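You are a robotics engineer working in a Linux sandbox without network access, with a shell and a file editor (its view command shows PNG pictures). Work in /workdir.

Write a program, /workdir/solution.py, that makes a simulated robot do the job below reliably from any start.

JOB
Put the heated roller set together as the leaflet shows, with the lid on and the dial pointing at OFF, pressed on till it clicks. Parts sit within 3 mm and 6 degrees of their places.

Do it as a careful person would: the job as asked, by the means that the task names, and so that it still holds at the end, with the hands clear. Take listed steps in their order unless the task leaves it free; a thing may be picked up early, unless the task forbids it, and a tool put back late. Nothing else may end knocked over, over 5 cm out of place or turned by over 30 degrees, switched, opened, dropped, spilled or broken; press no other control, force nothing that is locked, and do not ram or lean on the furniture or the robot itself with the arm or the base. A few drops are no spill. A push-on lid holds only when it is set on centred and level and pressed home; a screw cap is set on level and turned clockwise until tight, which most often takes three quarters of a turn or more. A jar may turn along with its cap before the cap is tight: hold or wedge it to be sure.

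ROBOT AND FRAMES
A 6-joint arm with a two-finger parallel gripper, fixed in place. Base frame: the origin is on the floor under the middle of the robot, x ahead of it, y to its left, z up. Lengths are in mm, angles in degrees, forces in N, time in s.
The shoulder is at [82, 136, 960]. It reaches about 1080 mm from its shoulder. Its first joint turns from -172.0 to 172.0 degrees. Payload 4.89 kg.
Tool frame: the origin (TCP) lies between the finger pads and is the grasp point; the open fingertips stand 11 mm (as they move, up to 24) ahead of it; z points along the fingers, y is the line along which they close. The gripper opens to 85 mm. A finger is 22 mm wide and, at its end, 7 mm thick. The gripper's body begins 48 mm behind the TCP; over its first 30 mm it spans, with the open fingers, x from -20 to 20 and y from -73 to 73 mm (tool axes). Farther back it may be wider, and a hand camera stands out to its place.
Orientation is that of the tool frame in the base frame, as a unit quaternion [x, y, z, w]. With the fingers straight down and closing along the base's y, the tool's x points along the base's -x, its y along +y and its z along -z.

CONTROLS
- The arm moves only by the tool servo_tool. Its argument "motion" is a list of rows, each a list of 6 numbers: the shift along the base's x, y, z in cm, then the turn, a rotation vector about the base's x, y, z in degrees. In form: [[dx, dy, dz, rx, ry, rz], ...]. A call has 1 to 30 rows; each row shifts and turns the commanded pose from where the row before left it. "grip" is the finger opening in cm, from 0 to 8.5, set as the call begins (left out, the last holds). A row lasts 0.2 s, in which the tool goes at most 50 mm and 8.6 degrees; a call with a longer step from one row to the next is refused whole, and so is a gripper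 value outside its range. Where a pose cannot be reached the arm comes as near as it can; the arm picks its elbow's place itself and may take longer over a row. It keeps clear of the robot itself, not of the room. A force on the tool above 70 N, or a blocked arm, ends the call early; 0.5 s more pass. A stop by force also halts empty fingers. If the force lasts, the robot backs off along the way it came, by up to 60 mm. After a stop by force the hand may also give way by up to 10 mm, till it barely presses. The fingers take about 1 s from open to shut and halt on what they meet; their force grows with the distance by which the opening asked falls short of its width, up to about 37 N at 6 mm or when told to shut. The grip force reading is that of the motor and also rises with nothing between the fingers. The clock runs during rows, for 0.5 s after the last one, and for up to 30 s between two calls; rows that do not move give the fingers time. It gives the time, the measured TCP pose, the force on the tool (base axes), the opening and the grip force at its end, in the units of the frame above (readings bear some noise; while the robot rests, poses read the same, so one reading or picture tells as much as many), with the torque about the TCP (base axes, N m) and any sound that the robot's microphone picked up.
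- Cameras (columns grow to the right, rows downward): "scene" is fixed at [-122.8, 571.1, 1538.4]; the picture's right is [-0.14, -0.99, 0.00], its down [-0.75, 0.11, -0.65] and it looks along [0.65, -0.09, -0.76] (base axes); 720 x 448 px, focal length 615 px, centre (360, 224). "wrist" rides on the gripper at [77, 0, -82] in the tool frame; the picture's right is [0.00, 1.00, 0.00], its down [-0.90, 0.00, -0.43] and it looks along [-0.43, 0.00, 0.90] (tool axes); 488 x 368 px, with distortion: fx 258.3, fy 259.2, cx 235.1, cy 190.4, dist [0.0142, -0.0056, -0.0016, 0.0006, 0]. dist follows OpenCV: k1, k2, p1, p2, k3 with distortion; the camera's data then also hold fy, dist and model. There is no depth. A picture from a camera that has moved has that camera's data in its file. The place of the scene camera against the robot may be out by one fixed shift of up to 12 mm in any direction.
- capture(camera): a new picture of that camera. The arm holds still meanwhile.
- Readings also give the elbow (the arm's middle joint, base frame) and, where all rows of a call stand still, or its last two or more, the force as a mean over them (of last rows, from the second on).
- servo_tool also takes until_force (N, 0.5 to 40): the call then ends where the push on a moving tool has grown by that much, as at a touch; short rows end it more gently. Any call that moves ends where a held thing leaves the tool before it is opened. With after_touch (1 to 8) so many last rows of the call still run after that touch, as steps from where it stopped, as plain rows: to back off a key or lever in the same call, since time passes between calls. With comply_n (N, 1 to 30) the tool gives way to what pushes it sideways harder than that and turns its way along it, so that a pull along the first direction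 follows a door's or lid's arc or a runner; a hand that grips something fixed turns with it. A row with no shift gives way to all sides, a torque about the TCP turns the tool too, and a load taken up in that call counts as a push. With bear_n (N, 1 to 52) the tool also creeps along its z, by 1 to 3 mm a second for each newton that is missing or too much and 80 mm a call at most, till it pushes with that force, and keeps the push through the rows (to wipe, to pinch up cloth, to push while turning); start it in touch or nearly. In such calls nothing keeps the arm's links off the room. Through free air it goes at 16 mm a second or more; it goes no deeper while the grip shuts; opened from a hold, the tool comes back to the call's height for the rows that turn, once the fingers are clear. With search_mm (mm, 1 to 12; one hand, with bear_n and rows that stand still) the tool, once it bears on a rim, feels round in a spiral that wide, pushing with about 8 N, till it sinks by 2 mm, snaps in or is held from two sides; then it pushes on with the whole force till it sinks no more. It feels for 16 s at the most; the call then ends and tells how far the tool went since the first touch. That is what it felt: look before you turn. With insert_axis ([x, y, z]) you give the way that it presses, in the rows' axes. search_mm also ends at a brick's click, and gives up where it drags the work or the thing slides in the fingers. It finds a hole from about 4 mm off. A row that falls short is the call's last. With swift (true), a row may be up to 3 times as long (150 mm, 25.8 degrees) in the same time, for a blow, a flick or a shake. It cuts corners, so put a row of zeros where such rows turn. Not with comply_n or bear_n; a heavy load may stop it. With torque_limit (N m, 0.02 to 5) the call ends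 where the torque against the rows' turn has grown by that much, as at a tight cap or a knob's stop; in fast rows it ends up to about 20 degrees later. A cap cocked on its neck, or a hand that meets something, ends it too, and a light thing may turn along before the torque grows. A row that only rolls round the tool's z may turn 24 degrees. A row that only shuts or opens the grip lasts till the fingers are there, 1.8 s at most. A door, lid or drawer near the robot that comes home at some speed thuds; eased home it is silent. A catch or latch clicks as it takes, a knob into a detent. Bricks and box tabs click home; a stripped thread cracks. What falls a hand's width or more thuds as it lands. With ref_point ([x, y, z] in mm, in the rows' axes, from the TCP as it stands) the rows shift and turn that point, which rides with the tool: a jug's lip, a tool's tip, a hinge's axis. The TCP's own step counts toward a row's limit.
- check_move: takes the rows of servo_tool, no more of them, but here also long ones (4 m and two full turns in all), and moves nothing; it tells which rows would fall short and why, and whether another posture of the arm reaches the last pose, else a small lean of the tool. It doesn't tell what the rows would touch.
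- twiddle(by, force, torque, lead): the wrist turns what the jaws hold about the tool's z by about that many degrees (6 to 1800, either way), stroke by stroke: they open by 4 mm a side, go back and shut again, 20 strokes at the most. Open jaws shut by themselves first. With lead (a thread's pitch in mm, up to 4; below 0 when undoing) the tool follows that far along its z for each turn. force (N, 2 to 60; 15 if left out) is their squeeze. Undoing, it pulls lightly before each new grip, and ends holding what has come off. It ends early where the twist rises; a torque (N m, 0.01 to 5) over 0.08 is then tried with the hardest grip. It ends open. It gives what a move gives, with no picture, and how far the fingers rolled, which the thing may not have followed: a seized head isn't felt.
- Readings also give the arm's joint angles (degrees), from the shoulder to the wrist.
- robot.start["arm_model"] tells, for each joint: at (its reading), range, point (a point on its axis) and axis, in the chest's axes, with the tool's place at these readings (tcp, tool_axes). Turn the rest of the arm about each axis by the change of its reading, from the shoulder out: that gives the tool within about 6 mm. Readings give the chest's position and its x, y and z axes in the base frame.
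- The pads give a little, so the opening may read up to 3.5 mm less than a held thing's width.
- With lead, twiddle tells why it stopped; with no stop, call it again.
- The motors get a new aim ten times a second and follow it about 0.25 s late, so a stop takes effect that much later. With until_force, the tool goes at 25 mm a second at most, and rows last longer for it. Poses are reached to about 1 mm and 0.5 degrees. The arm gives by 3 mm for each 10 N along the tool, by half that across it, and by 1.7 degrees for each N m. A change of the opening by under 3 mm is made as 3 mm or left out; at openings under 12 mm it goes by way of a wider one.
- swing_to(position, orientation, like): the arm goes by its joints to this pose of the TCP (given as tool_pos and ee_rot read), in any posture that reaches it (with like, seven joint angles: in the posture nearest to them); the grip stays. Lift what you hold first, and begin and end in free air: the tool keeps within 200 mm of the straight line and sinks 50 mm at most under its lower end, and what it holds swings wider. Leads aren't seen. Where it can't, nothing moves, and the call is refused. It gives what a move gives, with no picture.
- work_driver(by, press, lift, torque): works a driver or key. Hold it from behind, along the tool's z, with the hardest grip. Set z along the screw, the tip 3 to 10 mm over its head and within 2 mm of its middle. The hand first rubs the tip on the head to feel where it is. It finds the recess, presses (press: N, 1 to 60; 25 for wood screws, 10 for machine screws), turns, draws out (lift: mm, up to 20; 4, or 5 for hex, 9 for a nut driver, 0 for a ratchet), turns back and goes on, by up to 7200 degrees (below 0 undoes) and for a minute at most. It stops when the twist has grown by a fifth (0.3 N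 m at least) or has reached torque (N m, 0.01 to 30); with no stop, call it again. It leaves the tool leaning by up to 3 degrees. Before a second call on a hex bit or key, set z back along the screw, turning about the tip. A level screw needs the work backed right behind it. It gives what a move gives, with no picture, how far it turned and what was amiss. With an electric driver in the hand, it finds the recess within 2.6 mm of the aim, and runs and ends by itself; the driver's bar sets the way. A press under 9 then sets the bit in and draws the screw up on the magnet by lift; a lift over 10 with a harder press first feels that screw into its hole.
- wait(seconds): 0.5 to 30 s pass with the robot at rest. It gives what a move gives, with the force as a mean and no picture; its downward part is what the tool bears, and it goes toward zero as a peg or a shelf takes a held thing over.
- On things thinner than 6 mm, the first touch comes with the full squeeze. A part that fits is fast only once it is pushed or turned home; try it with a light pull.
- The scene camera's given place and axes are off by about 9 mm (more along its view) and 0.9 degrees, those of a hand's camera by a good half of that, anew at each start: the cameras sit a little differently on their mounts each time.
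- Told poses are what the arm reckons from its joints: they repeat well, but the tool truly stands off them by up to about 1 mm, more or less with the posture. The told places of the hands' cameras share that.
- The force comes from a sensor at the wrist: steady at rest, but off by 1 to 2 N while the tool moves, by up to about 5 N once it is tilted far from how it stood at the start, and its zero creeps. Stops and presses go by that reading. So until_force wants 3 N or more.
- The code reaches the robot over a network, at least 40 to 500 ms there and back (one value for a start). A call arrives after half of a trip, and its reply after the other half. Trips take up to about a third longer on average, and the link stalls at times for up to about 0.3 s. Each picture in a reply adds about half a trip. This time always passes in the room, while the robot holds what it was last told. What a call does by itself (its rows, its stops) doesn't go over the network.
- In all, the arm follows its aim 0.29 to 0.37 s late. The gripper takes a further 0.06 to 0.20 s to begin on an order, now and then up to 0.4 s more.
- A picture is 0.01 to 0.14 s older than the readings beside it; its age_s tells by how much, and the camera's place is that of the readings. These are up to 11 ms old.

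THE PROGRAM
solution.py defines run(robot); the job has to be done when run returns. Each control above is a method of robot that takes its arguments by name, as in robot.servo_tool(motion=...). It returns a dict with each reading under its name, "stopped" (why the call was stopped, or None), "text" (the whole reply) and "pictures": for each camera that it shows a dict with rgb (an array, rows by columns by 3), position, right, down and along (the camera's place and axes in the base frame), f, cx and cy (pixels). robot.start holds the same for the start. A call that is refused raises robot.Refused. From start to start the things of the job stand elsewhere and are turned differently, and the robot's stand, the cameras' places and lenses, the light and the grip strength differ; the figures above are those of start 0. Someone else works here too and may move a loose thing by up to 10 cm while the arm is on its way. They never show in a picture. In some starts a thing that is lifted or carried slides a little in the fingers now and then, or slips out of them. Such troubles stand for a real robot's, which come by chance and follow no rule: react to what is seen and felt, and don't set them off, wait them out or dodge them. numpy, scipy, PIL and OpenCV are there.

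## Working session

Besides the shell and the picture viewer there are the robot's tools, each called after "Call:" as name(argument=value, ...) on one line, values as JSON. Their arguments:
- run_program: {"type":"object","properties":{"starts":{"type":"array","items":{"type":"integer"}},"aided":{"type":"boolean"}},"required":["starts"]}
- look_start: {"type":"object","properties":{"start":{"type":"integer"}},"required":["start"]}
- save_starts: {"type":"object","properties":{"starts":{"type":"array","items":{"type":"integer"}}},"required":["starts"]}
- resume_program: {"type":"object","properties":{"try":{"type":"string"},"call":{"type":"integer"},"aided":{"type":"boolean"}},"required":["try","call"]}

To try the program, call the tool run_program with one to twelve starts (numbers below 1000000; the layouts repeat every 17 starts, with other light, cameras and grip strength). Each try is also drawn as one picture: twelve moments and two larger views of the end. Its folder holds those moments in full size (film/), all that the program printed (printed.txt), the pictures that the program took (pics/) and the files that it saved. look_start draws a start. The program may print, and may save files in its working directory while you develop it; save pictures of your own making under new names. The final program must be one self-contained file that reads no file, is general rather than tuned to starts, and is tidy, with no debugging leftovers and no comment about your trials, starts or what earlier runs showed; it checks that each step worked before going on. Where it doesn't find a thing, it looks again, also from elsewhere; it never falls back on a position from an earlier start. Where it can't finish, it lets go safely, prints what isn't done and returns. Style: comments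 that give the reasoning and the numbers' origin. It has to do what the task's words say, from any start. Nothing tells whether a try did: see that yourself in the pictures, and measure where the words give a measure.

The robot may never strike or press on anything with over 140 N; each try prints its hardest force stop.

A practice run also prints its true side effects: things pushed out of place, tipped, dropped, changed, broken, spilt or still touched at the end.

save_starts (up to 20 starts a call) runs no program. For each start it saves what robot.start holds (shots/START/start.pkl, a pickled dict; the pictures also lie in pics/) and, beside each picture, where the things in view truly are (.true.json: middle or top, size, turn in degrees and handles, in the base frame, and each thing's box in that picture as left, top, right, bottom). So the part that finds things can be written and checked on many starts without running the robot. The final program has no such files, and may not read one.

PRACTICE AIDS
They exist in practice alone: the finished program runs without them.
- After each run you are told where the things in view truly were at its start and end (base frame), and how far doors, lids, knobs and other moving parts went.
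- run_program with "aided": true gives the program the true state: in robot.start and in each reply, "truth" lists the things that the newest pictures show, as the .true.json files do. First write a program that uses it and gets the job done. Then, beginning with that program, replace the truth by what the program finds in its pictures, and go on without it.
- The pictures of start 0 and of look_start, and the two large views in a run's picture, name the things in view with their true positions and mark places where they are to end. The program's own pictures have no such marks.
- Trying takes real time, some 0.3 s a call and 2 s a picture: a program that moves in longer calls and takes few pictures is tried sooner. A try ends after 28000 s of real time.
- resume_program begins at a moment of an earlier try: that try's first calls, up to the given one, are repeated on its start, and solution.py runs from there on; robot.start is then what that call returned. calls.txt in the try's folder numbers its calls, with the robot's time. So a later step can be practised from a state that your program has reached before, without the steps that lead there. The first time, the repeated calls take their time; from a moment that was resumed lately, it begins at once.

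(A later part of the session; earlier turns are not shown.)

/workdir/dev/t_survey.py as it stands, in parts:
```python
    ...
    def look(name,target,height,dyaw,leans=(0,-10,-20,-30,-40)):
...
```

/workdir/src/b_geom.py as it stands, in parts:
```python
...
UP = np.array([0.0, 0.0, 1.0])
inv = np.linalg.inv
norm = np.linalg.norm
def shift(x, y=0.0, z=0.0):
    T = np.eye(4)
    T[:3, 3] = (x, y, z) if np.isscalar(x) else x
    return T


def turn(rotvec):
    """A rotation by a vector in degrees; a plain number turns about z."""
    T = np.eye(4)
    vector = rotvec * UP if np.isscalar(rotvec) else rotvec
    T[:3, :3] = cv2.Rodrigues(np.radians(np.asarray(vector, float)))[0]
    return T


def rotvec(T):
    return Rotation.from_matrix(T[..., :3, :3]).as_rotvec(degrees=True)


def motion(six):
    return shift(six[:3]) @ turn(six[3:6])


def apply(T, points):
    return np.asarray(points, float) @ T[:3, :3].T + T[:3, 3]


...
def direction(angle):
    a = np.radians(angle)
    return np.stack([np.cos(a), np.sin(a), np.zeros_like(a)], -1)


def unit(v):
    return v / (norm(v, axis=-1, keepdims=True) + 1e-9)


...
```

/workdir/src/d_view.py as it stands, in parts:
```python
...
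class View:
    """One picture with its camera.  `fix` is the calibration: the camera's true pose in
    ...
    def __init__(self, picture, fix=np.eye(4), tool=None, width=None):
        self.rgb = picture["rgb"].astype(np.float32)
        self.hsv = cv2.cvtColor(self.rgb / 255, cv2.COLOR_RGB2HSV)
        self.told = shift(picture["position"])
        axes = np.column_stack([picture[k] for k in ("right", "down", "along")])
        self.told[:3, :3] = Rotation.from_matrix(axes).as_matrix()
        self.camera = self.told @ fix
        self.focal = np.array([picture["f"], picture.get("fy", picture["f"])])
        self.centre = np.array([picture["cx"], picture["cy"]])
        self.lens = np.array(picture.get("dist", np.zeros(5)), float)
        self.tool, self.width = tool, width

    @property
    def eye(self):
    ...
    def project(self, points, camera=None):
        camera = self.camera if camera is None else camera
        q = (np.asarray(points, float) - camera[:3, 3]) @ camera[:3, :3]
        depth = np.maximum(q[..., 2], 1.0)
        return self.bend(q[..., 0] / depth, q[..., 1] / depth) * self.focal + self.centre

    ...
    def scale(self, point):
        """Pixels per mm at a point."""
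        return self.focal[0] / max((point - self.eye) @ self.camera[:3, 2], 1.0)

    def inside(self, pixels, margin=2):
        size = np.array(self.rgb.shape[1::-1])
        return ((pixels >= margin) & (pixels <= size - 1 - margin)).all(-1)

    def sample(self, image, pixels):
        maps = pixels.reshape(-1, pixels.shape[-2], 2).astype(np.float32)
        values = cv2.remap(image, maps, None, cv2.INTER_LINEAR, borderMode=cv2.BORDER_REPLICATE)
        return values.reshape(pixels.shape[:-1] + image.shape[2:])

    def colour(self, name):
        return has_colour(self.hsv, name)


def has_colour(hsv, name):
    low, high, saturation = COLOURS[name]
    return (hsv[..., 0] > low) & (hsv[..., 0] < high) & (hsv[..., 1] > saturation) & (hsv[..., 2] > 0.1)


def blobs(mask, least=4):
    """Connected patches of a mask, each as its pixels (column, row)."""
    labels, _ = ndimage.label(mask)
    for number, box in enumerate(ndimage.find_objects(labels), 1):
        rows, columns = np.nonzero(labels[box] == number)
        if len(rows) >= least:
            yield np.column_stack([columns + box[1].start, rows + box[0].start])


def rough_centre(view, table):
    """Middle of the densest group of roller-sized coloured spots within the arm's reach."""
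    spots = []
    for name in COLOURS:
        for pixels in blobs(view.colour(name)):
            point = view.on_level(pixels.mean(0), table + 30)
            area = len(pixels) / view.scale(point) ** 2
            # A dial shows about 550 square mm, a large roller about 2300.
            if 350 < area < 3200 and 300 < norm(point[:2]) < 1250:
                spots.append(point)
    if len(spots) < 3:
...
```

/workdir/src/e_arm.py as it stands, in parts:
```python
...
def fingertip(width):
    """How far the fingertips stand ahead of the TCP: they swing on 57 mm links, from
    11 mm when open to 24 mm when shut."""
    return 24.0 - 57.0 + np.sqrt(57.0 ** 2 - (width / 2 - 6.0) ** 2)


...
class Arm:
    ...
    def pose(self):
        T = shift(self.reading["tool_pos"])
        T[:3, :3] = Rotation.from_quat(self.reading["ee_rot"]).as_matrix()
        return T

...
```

View /tmp/m.png

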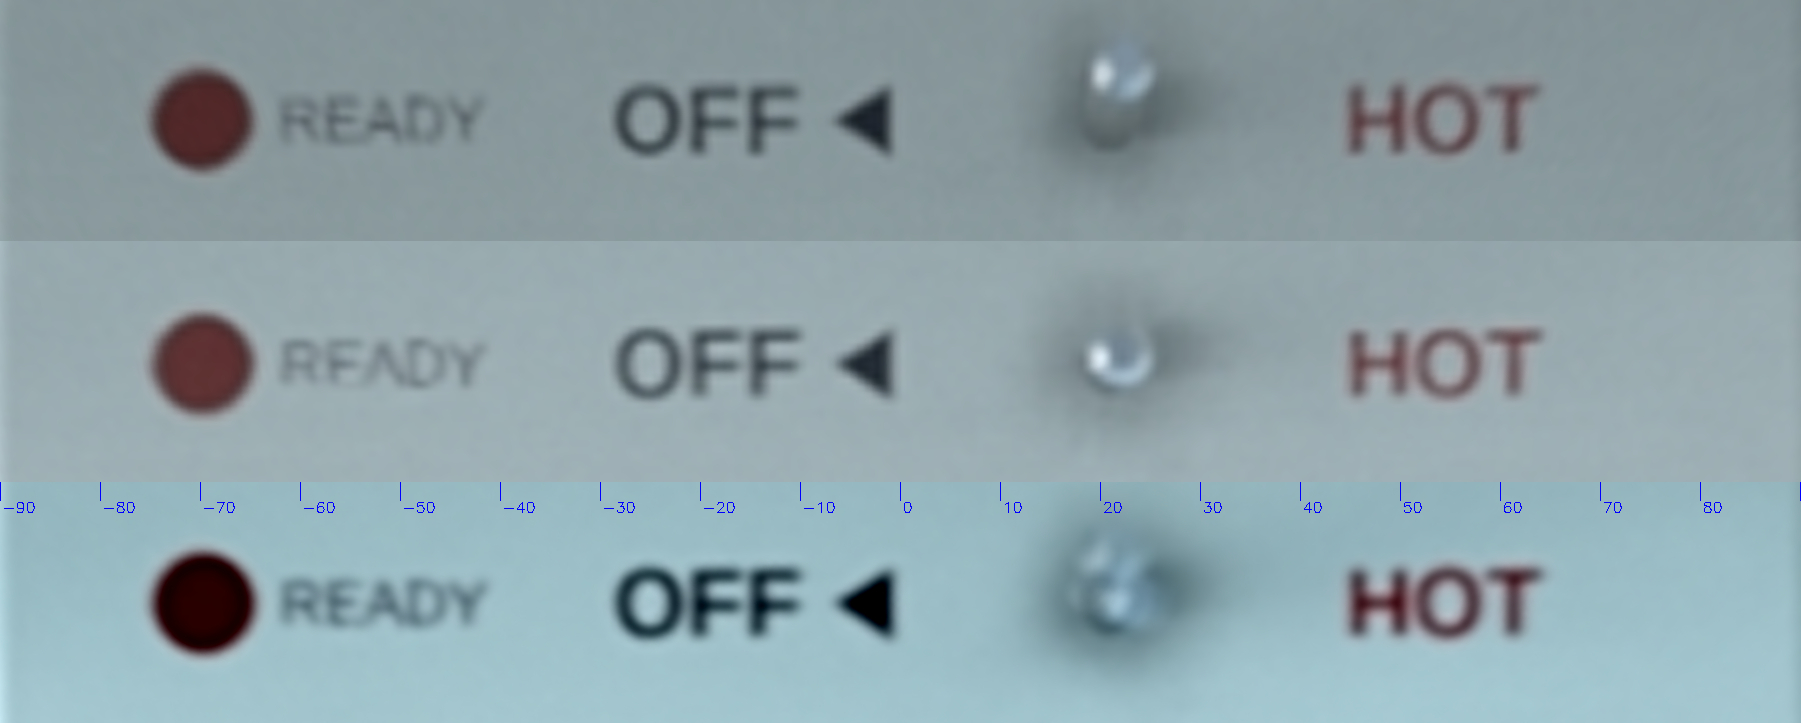

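View /tmp/m2.png

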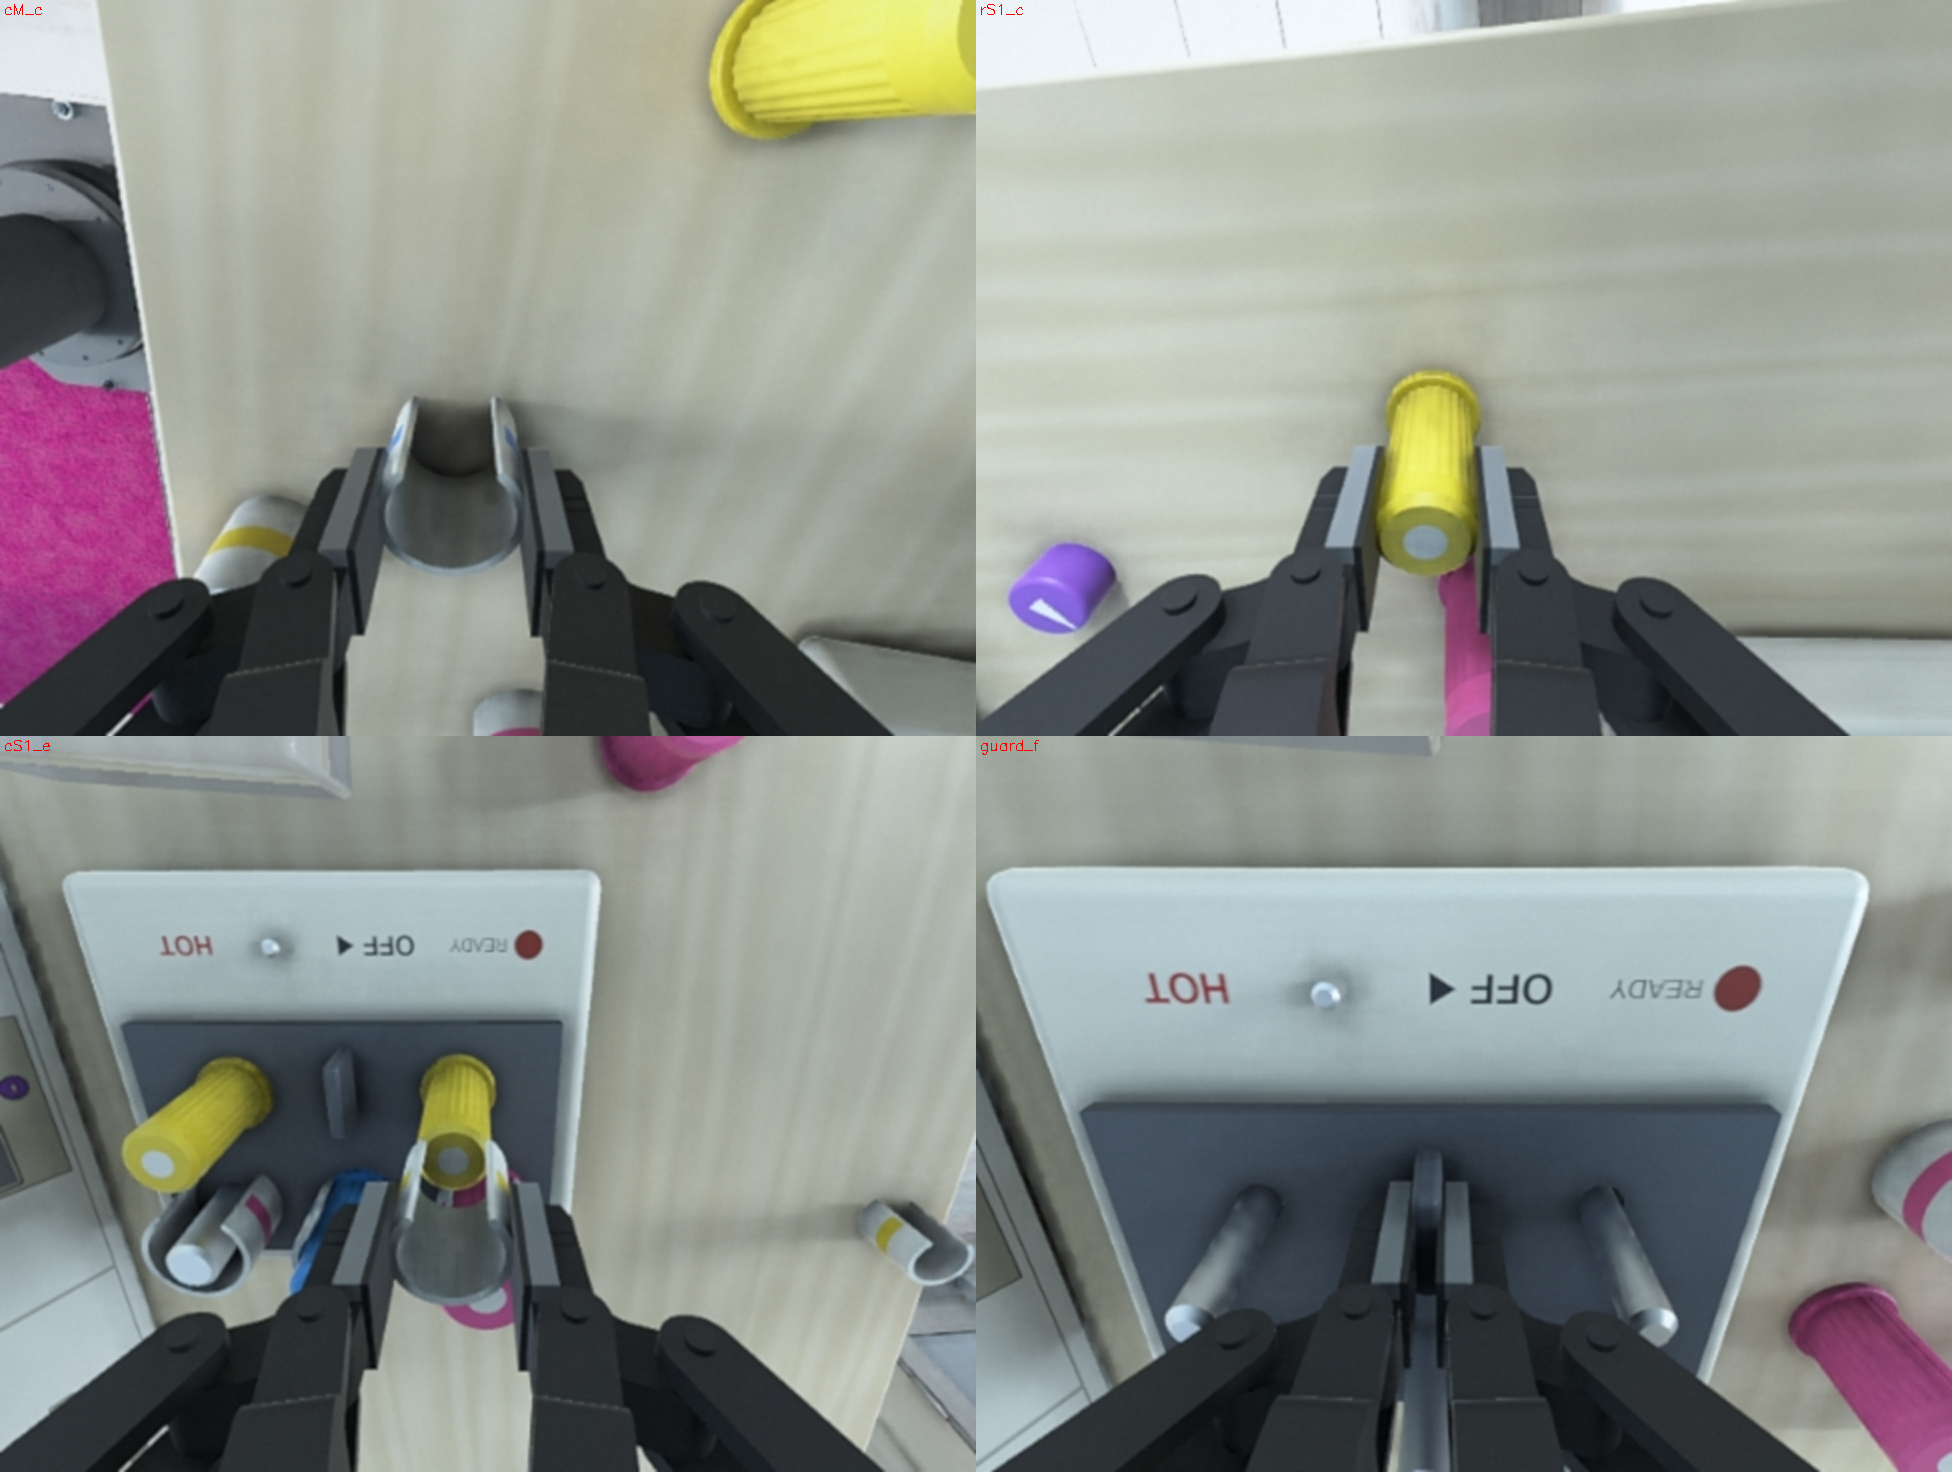

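```bash
cd /workdir; cat > src/c_parts.py <<'E'
# ---------------------------------------------------------------- the parts
# Sizes are those of the set itself, measured in close pictures and between the fingers.
# A part's frame stands in the middle of its foot, turned as the base is when it is fitted:
# x to the right, y to the back.

def arc(radius, z, x=0.0, y=0.0, gap=0.0):
    """Points anticlockwise round a circle that is open by twice `gap` towards -y."""
    return np.array([x, y, z]) + radius * direction(np.linspace(gap - 90, 270 - gap, 41))


def block(x, y, half_x, half_y, low, high, rounding=0.0):
    """A solid: an upright prism with rounded upright edges."""
    return (x, y, (low + high) / 2, half_x - rounding, half_y - rounding, (high - low) / 2, rounding)


def drum(radius, low, high, x=0.0, y=0.0):
    return block(x, y, radius, radius, low, high, radius)


def corners(x, y, half_x, half_y, low, high, rounding=0.0):
    """Points on a box that is rounded on all its edges."""
    signs = np.array(list(itertools.product((-1, 1), repeat=3)))
    ball = unit(np.array(list(itertools.product((0, 0.5, 1), repeat=3))[1:]))
    half = np.array([half_x, half_y, (high - low) / 2]) - rounding
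    points = signs[:, None] * (half + rounding * ball) + (x, y, (low + high) / 2)
    return np.unique(points.reshape(-1, 3), axis=0)


class Outline:
    """A line to be found in pictures, with the look `shade` on its left (None: any look).
    With `hull`, the points span a convex body and the line is its silhouette."""

    def __init__(self, points, shade, hull=False, weight=1.0, step=2.0):
        self.points, self.shade = np.array(points, float), shade
        self.hull, self.weight, self.step = hull, weight, step

    def trace(self, eye):
        """Evenly spaced points and tangents, as seen from `eye`."""
        points = self.points
        if self.hull:
            sight = unit(points.mean(0) - eye)
            right = unit(np.cross(sight, np.eye(3)[abs(sight).argmin()]))
            seen = (points - eye) @ np.column_stack([right, np.cross(right, sight), sight])
            flat = (1000 * seen[:, :2] / seen[:, 2:]).astype(np.float32)
            order = cv2.convexHull(flat, returnPoints=False).ravel()
            points = points[[*order, order[0]]]
        steps = np.diff(points, axis=0)
        ends = np.cumsum(norm(steps, axis=1))
        count = max(round(ends[-1] / self.step), 1)
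        along = (np.arange(count) + 0.5) * ends[-1] / count
        i = np.searchsorted(ends, along)
        tangents = unit(steps[i])
        return points[i + 1] - tangents * (ends[i] - along)[:, None], tangents


class Kind:
    """Shape, look and ways to hold a part.  A hold is (spins, width, point): the directions
    in which the camera may lie, the width between the pads, and where their middle goes."""

    def __init__(self, name, solids, outlines=(), holds=(), colour=None, bore=0.0):
        self.name, self.outlines, self.holds = name, list(outlines), holds
        self.colour, self.bore = colour, bore
        self.solids = np.array(solids, float)
        self.height = (self.solids[:, 2] + self.solids[:, 5]).max()
        self.radius = (np.hypot(*(abs(self.solids[:, :2]) + self.solids[:, 3:5]).T)
                       + self.solids[:, 6]).max()

    def distance(self, points):
        """Distance of points from the surface; negative inside."""
        d = abs(points[..., None, :] - self.solids[:, :3]) - self.solids[:, 3:6]
        side = (np.hypot(*np.maximum(d[..., :2], 0).T).T + np.minimum(d[..., :2].max(-1), 0)
                - self.solids[:, 6])
        outside = np.hypot(np.maximum(side, 0), np.maximum(d[..., 2], 0))
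        result = (outside + np.minimum(np.maximum(side, d[..., 2]), 0)).min(-1)
        if self.bore:
            x, y = points[..., 0], points[..., 1]
            in_gap = -y * np.sin(np.radians(GAP)) - abs(x) * np.cos(np.radians(GAP))
            result = np.maximum(result, np.maximum(self.bore - np.hypot(x, y), in_gap))
        return result


GAP = 40.0  # half the opening of a clamp
ANY_SPIN = np.arange(0.0, 360.0, 10.0)


def roller(size, colour, radius, disc):
    body = np.vstack([arc(radius, 4), arc(radius, 54), arc(radius - 1.2, 56)])
    flange = np.vstack([arc(radius + 3, 0), arc(radius + 3, 4)])
    return Kind(size + " roller", [drum(radius, 0, 54), drum(radius - 1.2, 0, 56), drum(radius + 3, 0, 4)],
                [Outline(arc(disc, 56), "light", weight=2, step=1.5),
                 Outline(body, colour, hull=True), Outline(flange, colour, hull=True)],
                [(ANY_SPIN, 2 * radius, (0, 0, 45))], colour)


def clamp(size, colour, radius):
    bore = radius - 2.3
    outer, inner = arc(radius, 36, gap=GAP), arc(bore, 36, gap=GAP)
    drop = 36 * UP
    outlines = [Outline([*outer, *inner[::-1], outer[0]], None),
                Outline(outer - drop, None), Outline(inner - drop, None),
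                Outline([*outer, *(outer - drop)], None, hull=True),
                Outline(outer - 21 * UP, colour), Outline(outer[::-1] - 15 * UP, colour)]
    outlines += [Outline([end, end - drop], None) for end in (*outer[[0, -1]], *inner[[0, -1]])]
    # The pads have to bear on the wall: at least 15 degrees from the edges of the gap.
    spins = np.add.outer([90, 270], np.arange(-35, 36, 7)).ravel()
    return Kind(size + " clamp", [drum(radius, 0, 36)], outlines,
                [(spins, 2 * radius, (0, 0, 28))], colour, bore)


ROLLERS = [roller("large", "pink", 17.0, 7.0), roller("medium", "blue", 14.0, 5.7),
           roller("small", "yellow", 11.5, 4.8)]
CLAMPS = [clamp("large", "pink", 19.7), clamp("medium", "blue", 16.7), clamp("small", "yellow", 14.5)]

DECK = 38.0  # height of the base's top
# Posts, in the order in which they get their rollers: x, y, radius, size of roller.
POSTS = [(0, 46.3, 7.0, 1), (-54, 46.3, 9.5, 0), (54, 46.3, 9.5, 0),
         (-44, -6.7, 5.0, 2), (44, -6.7, 5.0, 2)]
SHAFT = (21.5, -60.5)
MIDDLE = 19.8  # y of the guard's and the lid's middle
LAMP = np.array([-69.8, -60.5, DECK])

BASE = Kind(
    "base",
    [block(0, 0, 95, 85, 0, DECK, 4), drum(3, 0, DECK + 9, *SHAFT)]
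    + [drum(r, 0, DECK + 48, x, y) for x, y, r, _ in POSTS],
    [Outline(arc(5, DECK, *LAMP[:2]), "dark", weight=2, step=1.5),
     Outline([(-6.6, -60.5, DECK), (-0.9, -63.9, DECK), (-0.9, -57.1, DECK), (-6.6, -60.5, DECK)],
             "dark", weight=2, step=1.5),
     Outline(arc(3.3, DECK, -25.3, -60.5), "dark", weight=2, step=1.5),   # the O of OFF
     Outline(arc(3.3, DECK, 54.7, -60.5), "dark", weight=2, step=1.5),    # the O of HOT
     Outline(corners(0, 0, 95, 85, 0, DECK, 4), None, hull=True, weight=0.5, step=8)])

GUARD = Kind(
    "guard", [block(0, 0, 83, 53, 0, 6), block(0, -26.5, 3, 15, 0, 28, 2)],
    [Outline(corners(0, 0, 83, 53, 0, 6), "slate", hull=True, step=5)]
    + [Outline(arc(r + 0.5, 6, x, y - MIDDLE), None, step=3) for x, y, r, _ in POSTS],
    [((90, 270), 6, (0, -26.5, 19)), ((0, 180), 30, (0, -26.5, 19))])

DIAL = Kind(
    "dial", [drum(13, 0, 16), drum(12, 0, 17)],
    [Outline([(-11.5, 0, 17), (4.7, -3.2, 17), (4.7, 3.2, 17), (-11.5, 0, 17)], "light", step=1.2),
     Outline([*arc(13, 0), *arc(13, 16), *arc(12, 17)], "purple", hull=True)],
    [(ANY_SPIN, 26, (0, 0, 15))], "purple")

LID = Kind(
    "lid", [block(0, 0, 87.5, 57.5, 0, 74), block(0, 0, 29, 7, 0, 90)],
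    [Outline(corners(0, 0, 29, 7, 74, 90, 2), "purple", hull=True),
     Outline(corners(0, 0, 87.5, 57.5, 0, 74), None, hull=True, weight=0.5, step=8)],
    [((0, 180), 14, (0, 0, 87)), ((90, 270), 58, (0, 0, 87))], "purple")


class Thing:
    """A part, or anything else in the way, with its pose."""

    def __init__(self, kind, pose):
        self.kind, self.pose = kind, pose

    @property
    def place(self):
        return self.pose[:3, 3]

    def distance(self, points):
        return self.kind.distance(apply(inv(self.pose), points))
E
python - <<'E'
import re
s=open('/workdir/src/d_view.py').read()
s=s.replace('''    def colour(self, name):
        return has_colour(self.hsv, name)
''','''    def colour(self, name):
        return has_colour(self.hsv, name)

    def shade(self, name):
        """A picture that is high where a surface has the named look."""
        red, green, blue = np.moveaxis(self.rgb, -1, 0)
        peak = self.rgb.max(-1) + 15
        if name in ("light", "dark", "slate"):
            light = np.log(self.rgb.min(-1) + 15)
            return {"light": light, "dark": -light, "slate": (blue - red) / peak - light / 2}[name]
        return 2 * {"pink": red - green, "blue": blue - red, "purple": blue - green,
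                    "yellow": np.minimum(red, green) - blue}[name] / peak

    def slopes(self, name):
        """Gradients of a shade; for None, of the three colours relative to the brightness."""
        if name not in self.cache:
            image = cv2.GaussianBlur(self.shade(name) if name else self.rgb, (0, 0), 0.6)
            level = 1 if name else cv2.blur(self.rgb.mean(-1), (7, 7))[..., None] + 20
            self.cache[name] = [cv2.Sobel(image, -1, *order, scale=1 / 8) / level
                                for order in ((1, 0), (0, 1))]
        return self.cache[name]

    def across(self, name, pixels, normals):
        dx, dy = (self.sample(slope, pixels) for slope in self.slopes(name))
        if name:
            return -(dx * normals[..., 0] + dy * normals[..., 1])
        return norm(dx * normals[..., :1] + dy * normals[..., 1:], axis=-1)
''')
s=s.replace("        self.tool, self.width = tool, width\n","        self.tool, self.width = tool, width\n        self.cache = {}\n")
open('/workdir/src/d_view.py','w').write(s)
E
cat > src/f_fit.py <<'E'
# ---------------------------------------------------------------- fitting outlines to pictures

def fingers(width):
    """What of the hand can hide things from its camera, in the tool frame."""
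    tip, half = fingertip(width), width / 2
    return Kind("fingers", [solid for side in (-1, 1) for solid in (
        block(0, side * (half + 4.5), 11.5, 4, tip - 40, tip + 0.5),
        block(0, side * (half + 8), 8, 7.5, tip - 40, tip - 5),
        block(0, side * (half + 40), 16, 40, -75, tip - 35))])


def hidden(points, rays, thing, length):
    """Whether rays from the points pass through a thing within the given length."""
    middle = apply(thing.pose, thing.kind.height / 2 * UP)
    size = np.hypot(thing.kind.radius, abs(thing.kind.solids[:, [2, 5]]).sum(1).max())
    nearest = ((middle - points) * rays).sum(1)
    check = norm(points + nearest[:, None] * rays - middle, axis=1) < size
    result = np.zeros(len(points), bool)
    if check.any():
        # March by the distance to the surface, but at least half a clamp's wall.
        run = np.maximum(nearest[check] - size, 0.6)
        start, way = apply(inv(thing.pose), points[check]), rays[check] @ thing.pose[:3, :3]
        hit = np.zeros(len(run), bool)
        for _ in range(28):
            gap = thing.kind.distance(start + run[:, None] * way)
            hit |= (gap < -0.3) & (run < length)
            run += np.maximum(gap, 1.2)
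            if (hit | (run > nearest[check] + size)).all():
                break
        result[check] = hit
    return result


class Edges:
    """The points on the outlines of some things that one picture should show."""

    def __init__(self, view, things, others=(), only=slice(None)):
        self.view = view
        rows = []
        for thing in things:
            eye = apply(inv(thing.pose), view.eye)
            for outline in thing.kind.outlines[only]:
                local, tangents = outline.trace(eye)
                points = apply(thing.pose, local)
                keep = np.ones(len(points), bool)
                if outline.hull:
                    # A silhouette counts only where it lies on the thing and ends it.
                    keep = (thing.kind.distance(local) < 0.7) & ~hidden(points, unit(points - view.eye), thing, 200)
                rows += [(p, t, outline) for p, t in zip(points[keep], tangents[keep] @ thing.pose[:3, :3].T)]
        points, tangents = (np.array([row[i] for row in rows]).reshape(-1, 3) for i in (0, 1))
        pixels = view.project(points)
        along = view.project(points + 0.2 * tangents) - pixels
        keep = view.inside(pixels, 3) & (norm(along, axis=1) > 0.05 * view.scale(things[0].place))
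        for thing in (*things, *others, Thing(fingers(view.width), view.tool)):
            keep[keep] = ~hidden(points[keep], unit(view.eye - points[keep]), thing,
                                 norm(view.eye - things[0].place))
        self.share = keep.sum() / max(len(keep), 1)
        self.points = points[keep]
        self.normals = unit(along[keep])[:, ::-1] * (-1, 1)
        self.outlines = [row[2] for row, kept in zip(rows, keep) if kept]
        self.shades = np.array([outline.shade or "" for outline in self.outlines])
        self.weights = np.array([outline.weight for outline in self.outlines])

    def evidence(self, pixels):
        """For trial positions (..., point, 2): contrast across the line, and how much it
        looks like the wanted edge (0 to 1).  Wood grain stays under 2 % per pixel."""
        contrast = self.view.across(None, pixels, self.normals)
        match = contrast ** 2 / (contrast ** 2 + 0.05 ** 2)
        for shade in set(self.shades) - {""}:
            pick = self.shades == shade
            slope = self.view.across(shade, pixels[..., pick, :], self.normals[pick])
            match[..., pick] *= np.clip(slope / 0.04, 0, 1)
        return contrast, match

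    def seek(self, points, span):
        """Distance in pixels along each normal to the nearest good edge, and its merit."""
        offsets = np.arange(-span - 1, span + 1.1, 0.5)
        contrast, match = self.evidence(self.view.project(points) + offsets[:, None, None] * self.normals)
        middle = contrast[2:-2]
        peak = (middle >= contrast[1:-3]) & (middle >= contrast[3:-1])
        merit = match[2:-2] * peak
        i = (merit / (1 + (offsets[2:-2, None] / span) ** 2 * 2)).argmax(0)
        n = np.arange(len(points))
        before, top, after = contrast[i, n], contrast[i + 2, n], contrast[i + 4, n]
        fine = (after - before) / (2 * np.maximum(2 * top - before - after, 1e-4))
        return offsets[i + 2] + fine.clip(-0.6, 0.6), merit[i, n]


def sweep(edges, moves):
    """Score (0 to 1) of each of many trial motions."""
    total, count = np.zeros(len(moves)), 1e-9
    for e in edges:
        if len(e.points):
            trial = np.einsum("mij,nj->mni", moves[:, :3, :3], e.points) + moves[:, None, :3, 3]
            total += e.evidence(e.view.project(trial))[1] @ e.weights
            count += e.weights.sum()
    return total / count


def grid(frame, *ranges):
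    """Motions in a frame, for all combinations of the values given for its six freedoms."""
    six = np.array(list(itertools.product(*map(np.atleast_1d, ranges))), float)
    moves = np.tile(np.eye(4), (len(six), 1, 1))
    moves[:, :3, :3] = Rotation.from_rotvec(six[:, 3:], degrees=True).as_matrix()
    moves[:, :3, 3] = six[:, :3]
    return frame @ moves @ inv(frame)


def span(half, step):
    return np.arange(-np.ceil(half / step), np.ceil(half / step) + 1) * step


def settle(edges, frame, leeway, spans=(2.5, 1.5, 1.5)):
    """The motion that lays the outlines on the pictures' edges, by robust least squares.
    `leeway` is the expected size of its six parts in `frame`.  Also gives the share of the
    outlines that was found within a pixel, and the uncertainty of the six parts."""
    edges = [e for e in edges if len(e.points)]
    six, leeway = np.zeros(6), np.array(leeway, float) + 1e-6
    if not edges:
        return np.eye(4), 0.0, leeway
    moved = lambda x, e: apply(frame @ motion(x) @ inv(frame), e.points)
    weights = np.concatenate([e.weights for e in edges])
    slopes = np.concatenate([np.column_stack([
        ((e.view.project(moved(0.1 * step, e)) - e.view.project(e.points)) * e.normals).sum(1) / 0.1
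        for step in np.eye(6)]) for e in edges])
    for reach in spans:
        offsets, merits = np.concatenate([e.seek(moved(six, e), reach) for e in edges], axis=1)
        offsets, errors = offsets + slopes @ six, offsets
        for _ in range(6):
            # An edge is good to about 0.4 pixels; neighbours err alike, so four count as one.
            trust = weights * merits / (1 + (errors / (0.4 * reach)) ** 2) / (4 * 0.4 ** 2)
            normal = (slopes.T * trust) @ slopes + np.diag(leeway ** -2)
            six = np.linalg.solve(normal, slopes.T @ (trust * offsets))
            errors = offsets - slopes @ six
    found = np.average((abs(errors) < 1) * np.minimum(2 * merits, 1), weights=weights)
    return frame @ motion(six) @ inv(frame), found, np.sqrt(np.diag(inv(normal)))
E
cat > dev/d0.py <<'E'
import sys,glob,pickle,time,json
exec('\n'.join(open(f).read() for f in sorted(glob.glob('/workdir/src/*.py'))))
SURV=sorted(glob.glob('/workdir/runs/01[01]_start*'),key=lambda s:int(s.split('start')[1]))
def load(run): return pickle.load(open(run+'/log.pkl','rb'))
def kind_of(n):
    for i,s in enumerate(('large','medium','small')):
        if n.startswith(s): return CLAMPS[i] if 'clamp' in n else ROLLERS[i]
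    for k,v in (('base',BASE),('guard',GUARD),('lid',LID),('dial',DIAL)):
        if k in n: return v
def true_things(ts):
    out=[]
    for t in ts:
        k=kind_of(t['name'])
        if k is None: continue
        T=shift(t['centre'][0],t['centre'][1],t['foot_top_z'][0])@turn(t['yaw'])
        if k.bore: T=T@shift(0,-k.radius*(1-np.cos(np.radians(GAP)))/2,0)
        out.append(Thing(k,T))
    return out
def draw(view,edges,sc=3,moves=None,im=None):
    im=cv2.resize(view.rgb.astype(np.uint8)[:,:,::-1],None,fx=sc,fy=sc,interpolation=cv2.INTER_CUBIC) if im is None else im
    for e in edges:
        if not len(e.points): continue
        o,m=e.seek(e.points,1.5)
        for p,oo,mm in zip(view.project(e.points),o,m):
            q=((p+.5)*sc-.5)*8
            cv2.circle(im,(int(q[0]),int(q[1])),8,(0,255,0) if abs(oo)<1 and mm>.3 else (0,0,255),-1,cv2.LINE_AA,3)
    return im
def montage(ims,cols,out='/tmp/m.png'):
    H=max(i.shape[0] for i in ims);W=max(i.shape[1] for i in ims)
    ims=[cv2.copyMakeBorder(i,0,H-i.shape[0],0,W-i.shape[1],0) for i in ims]
    while len(ims)%cols: ims.append(ims[0]*0)
    cv2.imwrite(out,np.vstack([np.hstack(ims[i:i+cols]) for i in range(0,len(ims),cols)]))
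np.set_printoptions(suppress=True,precision=2,linewidth=170)
E
cat > /tmp/t.py <<'E'
exec(open('/workdir/dev/d0.py').read())
D=load(SURV[0]); fix=motion([4.34,1.01,-2.6,0.4,-0.13,-0.27])
th=true_things(D['start']['truth'])
vs=[View(l['pic'],fix,l['tool'],l['width']) for l in D['log']]
t=time.time()
for x in th:
    E=[Edges(v,[x],[o for o in th if o is not x]) for v in vs]
    M,f,u=settle(E,x.pose,(3,3,1,0,0,3))
    old=x.pose; x.pose=M@x.pose
    print(x.kind.name,(inv(old)@x.pose)[:3,3],rotvec(M)[2].round(1),round(f,2),u)
print(time.time()-t)
montage([draw(v,[Edges(v,[x],[o for o in th if o is not x]) for x in th],2) for v in (vs[2],vs[7],vs[8],vs[10])],2)
E
python /tmp/t.py
```

```text
base [ 0.19 -0.27  0.06] -0.5 0.85 [0.08 0.06 0.11 0.   0.   0.06]
guard [-0.29 -0.22 -0.35] -0.2 0.96 [0.07 0.07 0.11 0.   0.   0.06]
large roller [0.07 0.17 0.07] -1.2 0.97 [0.05 0.06 0.12 0.   0.   2.17]
large clamp [-0.25 -0.14  0.26] -1.4 0.81 [0.04 0.05 0.11 0.   0.   0.34]
medium roller [-0.29  0.03  0.07] 0.5 0.99 [0.06 0.11 0.15 0.   0.   2.45]
medium clamp [0.66 0.62 0.26] 0.4 0.77 [0.06 0.09 0.16 0.   0.   0.55]
large roller [-0.03 -0.18  0.15] 1.0 0.97 [0.07 0.06 0.14 0.   0.   2.21]
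large clamp [-0.6  -0.06 -0.33] 0.3 0.74 [0.12 0.13 0.39 0.   0.   0.97]
small roller [-0.3  -0.21 -0.08] -0.0 0.93 [0.07 0.08 0.17 0.   0.   2.64]
small clamp [0.33 0.16 0.24] -0.4 0.79 [0.05 0.04 0.1  0.   0.   0.4 ]
small roller [-0.12 -0.01 -0.39] 0.4 0.93 [0.23 0.1  0.37 0.   0.   2.79]
small clamp [-0.36 -0.64 -0.09] -0.0 0.74 [0.08 0.09 0.19 0.   0.   0.68]
lid [-1.28  0.01 -0.32] 0.1 0.51 [0.18 0.16 0.38 0.   0.   0.14]
dial [ 0.39 -0.13 -0.49] 1.3 0.85 [0.16 0.26 0.48 0.   0.   1.76]
1.3559601306915283
```

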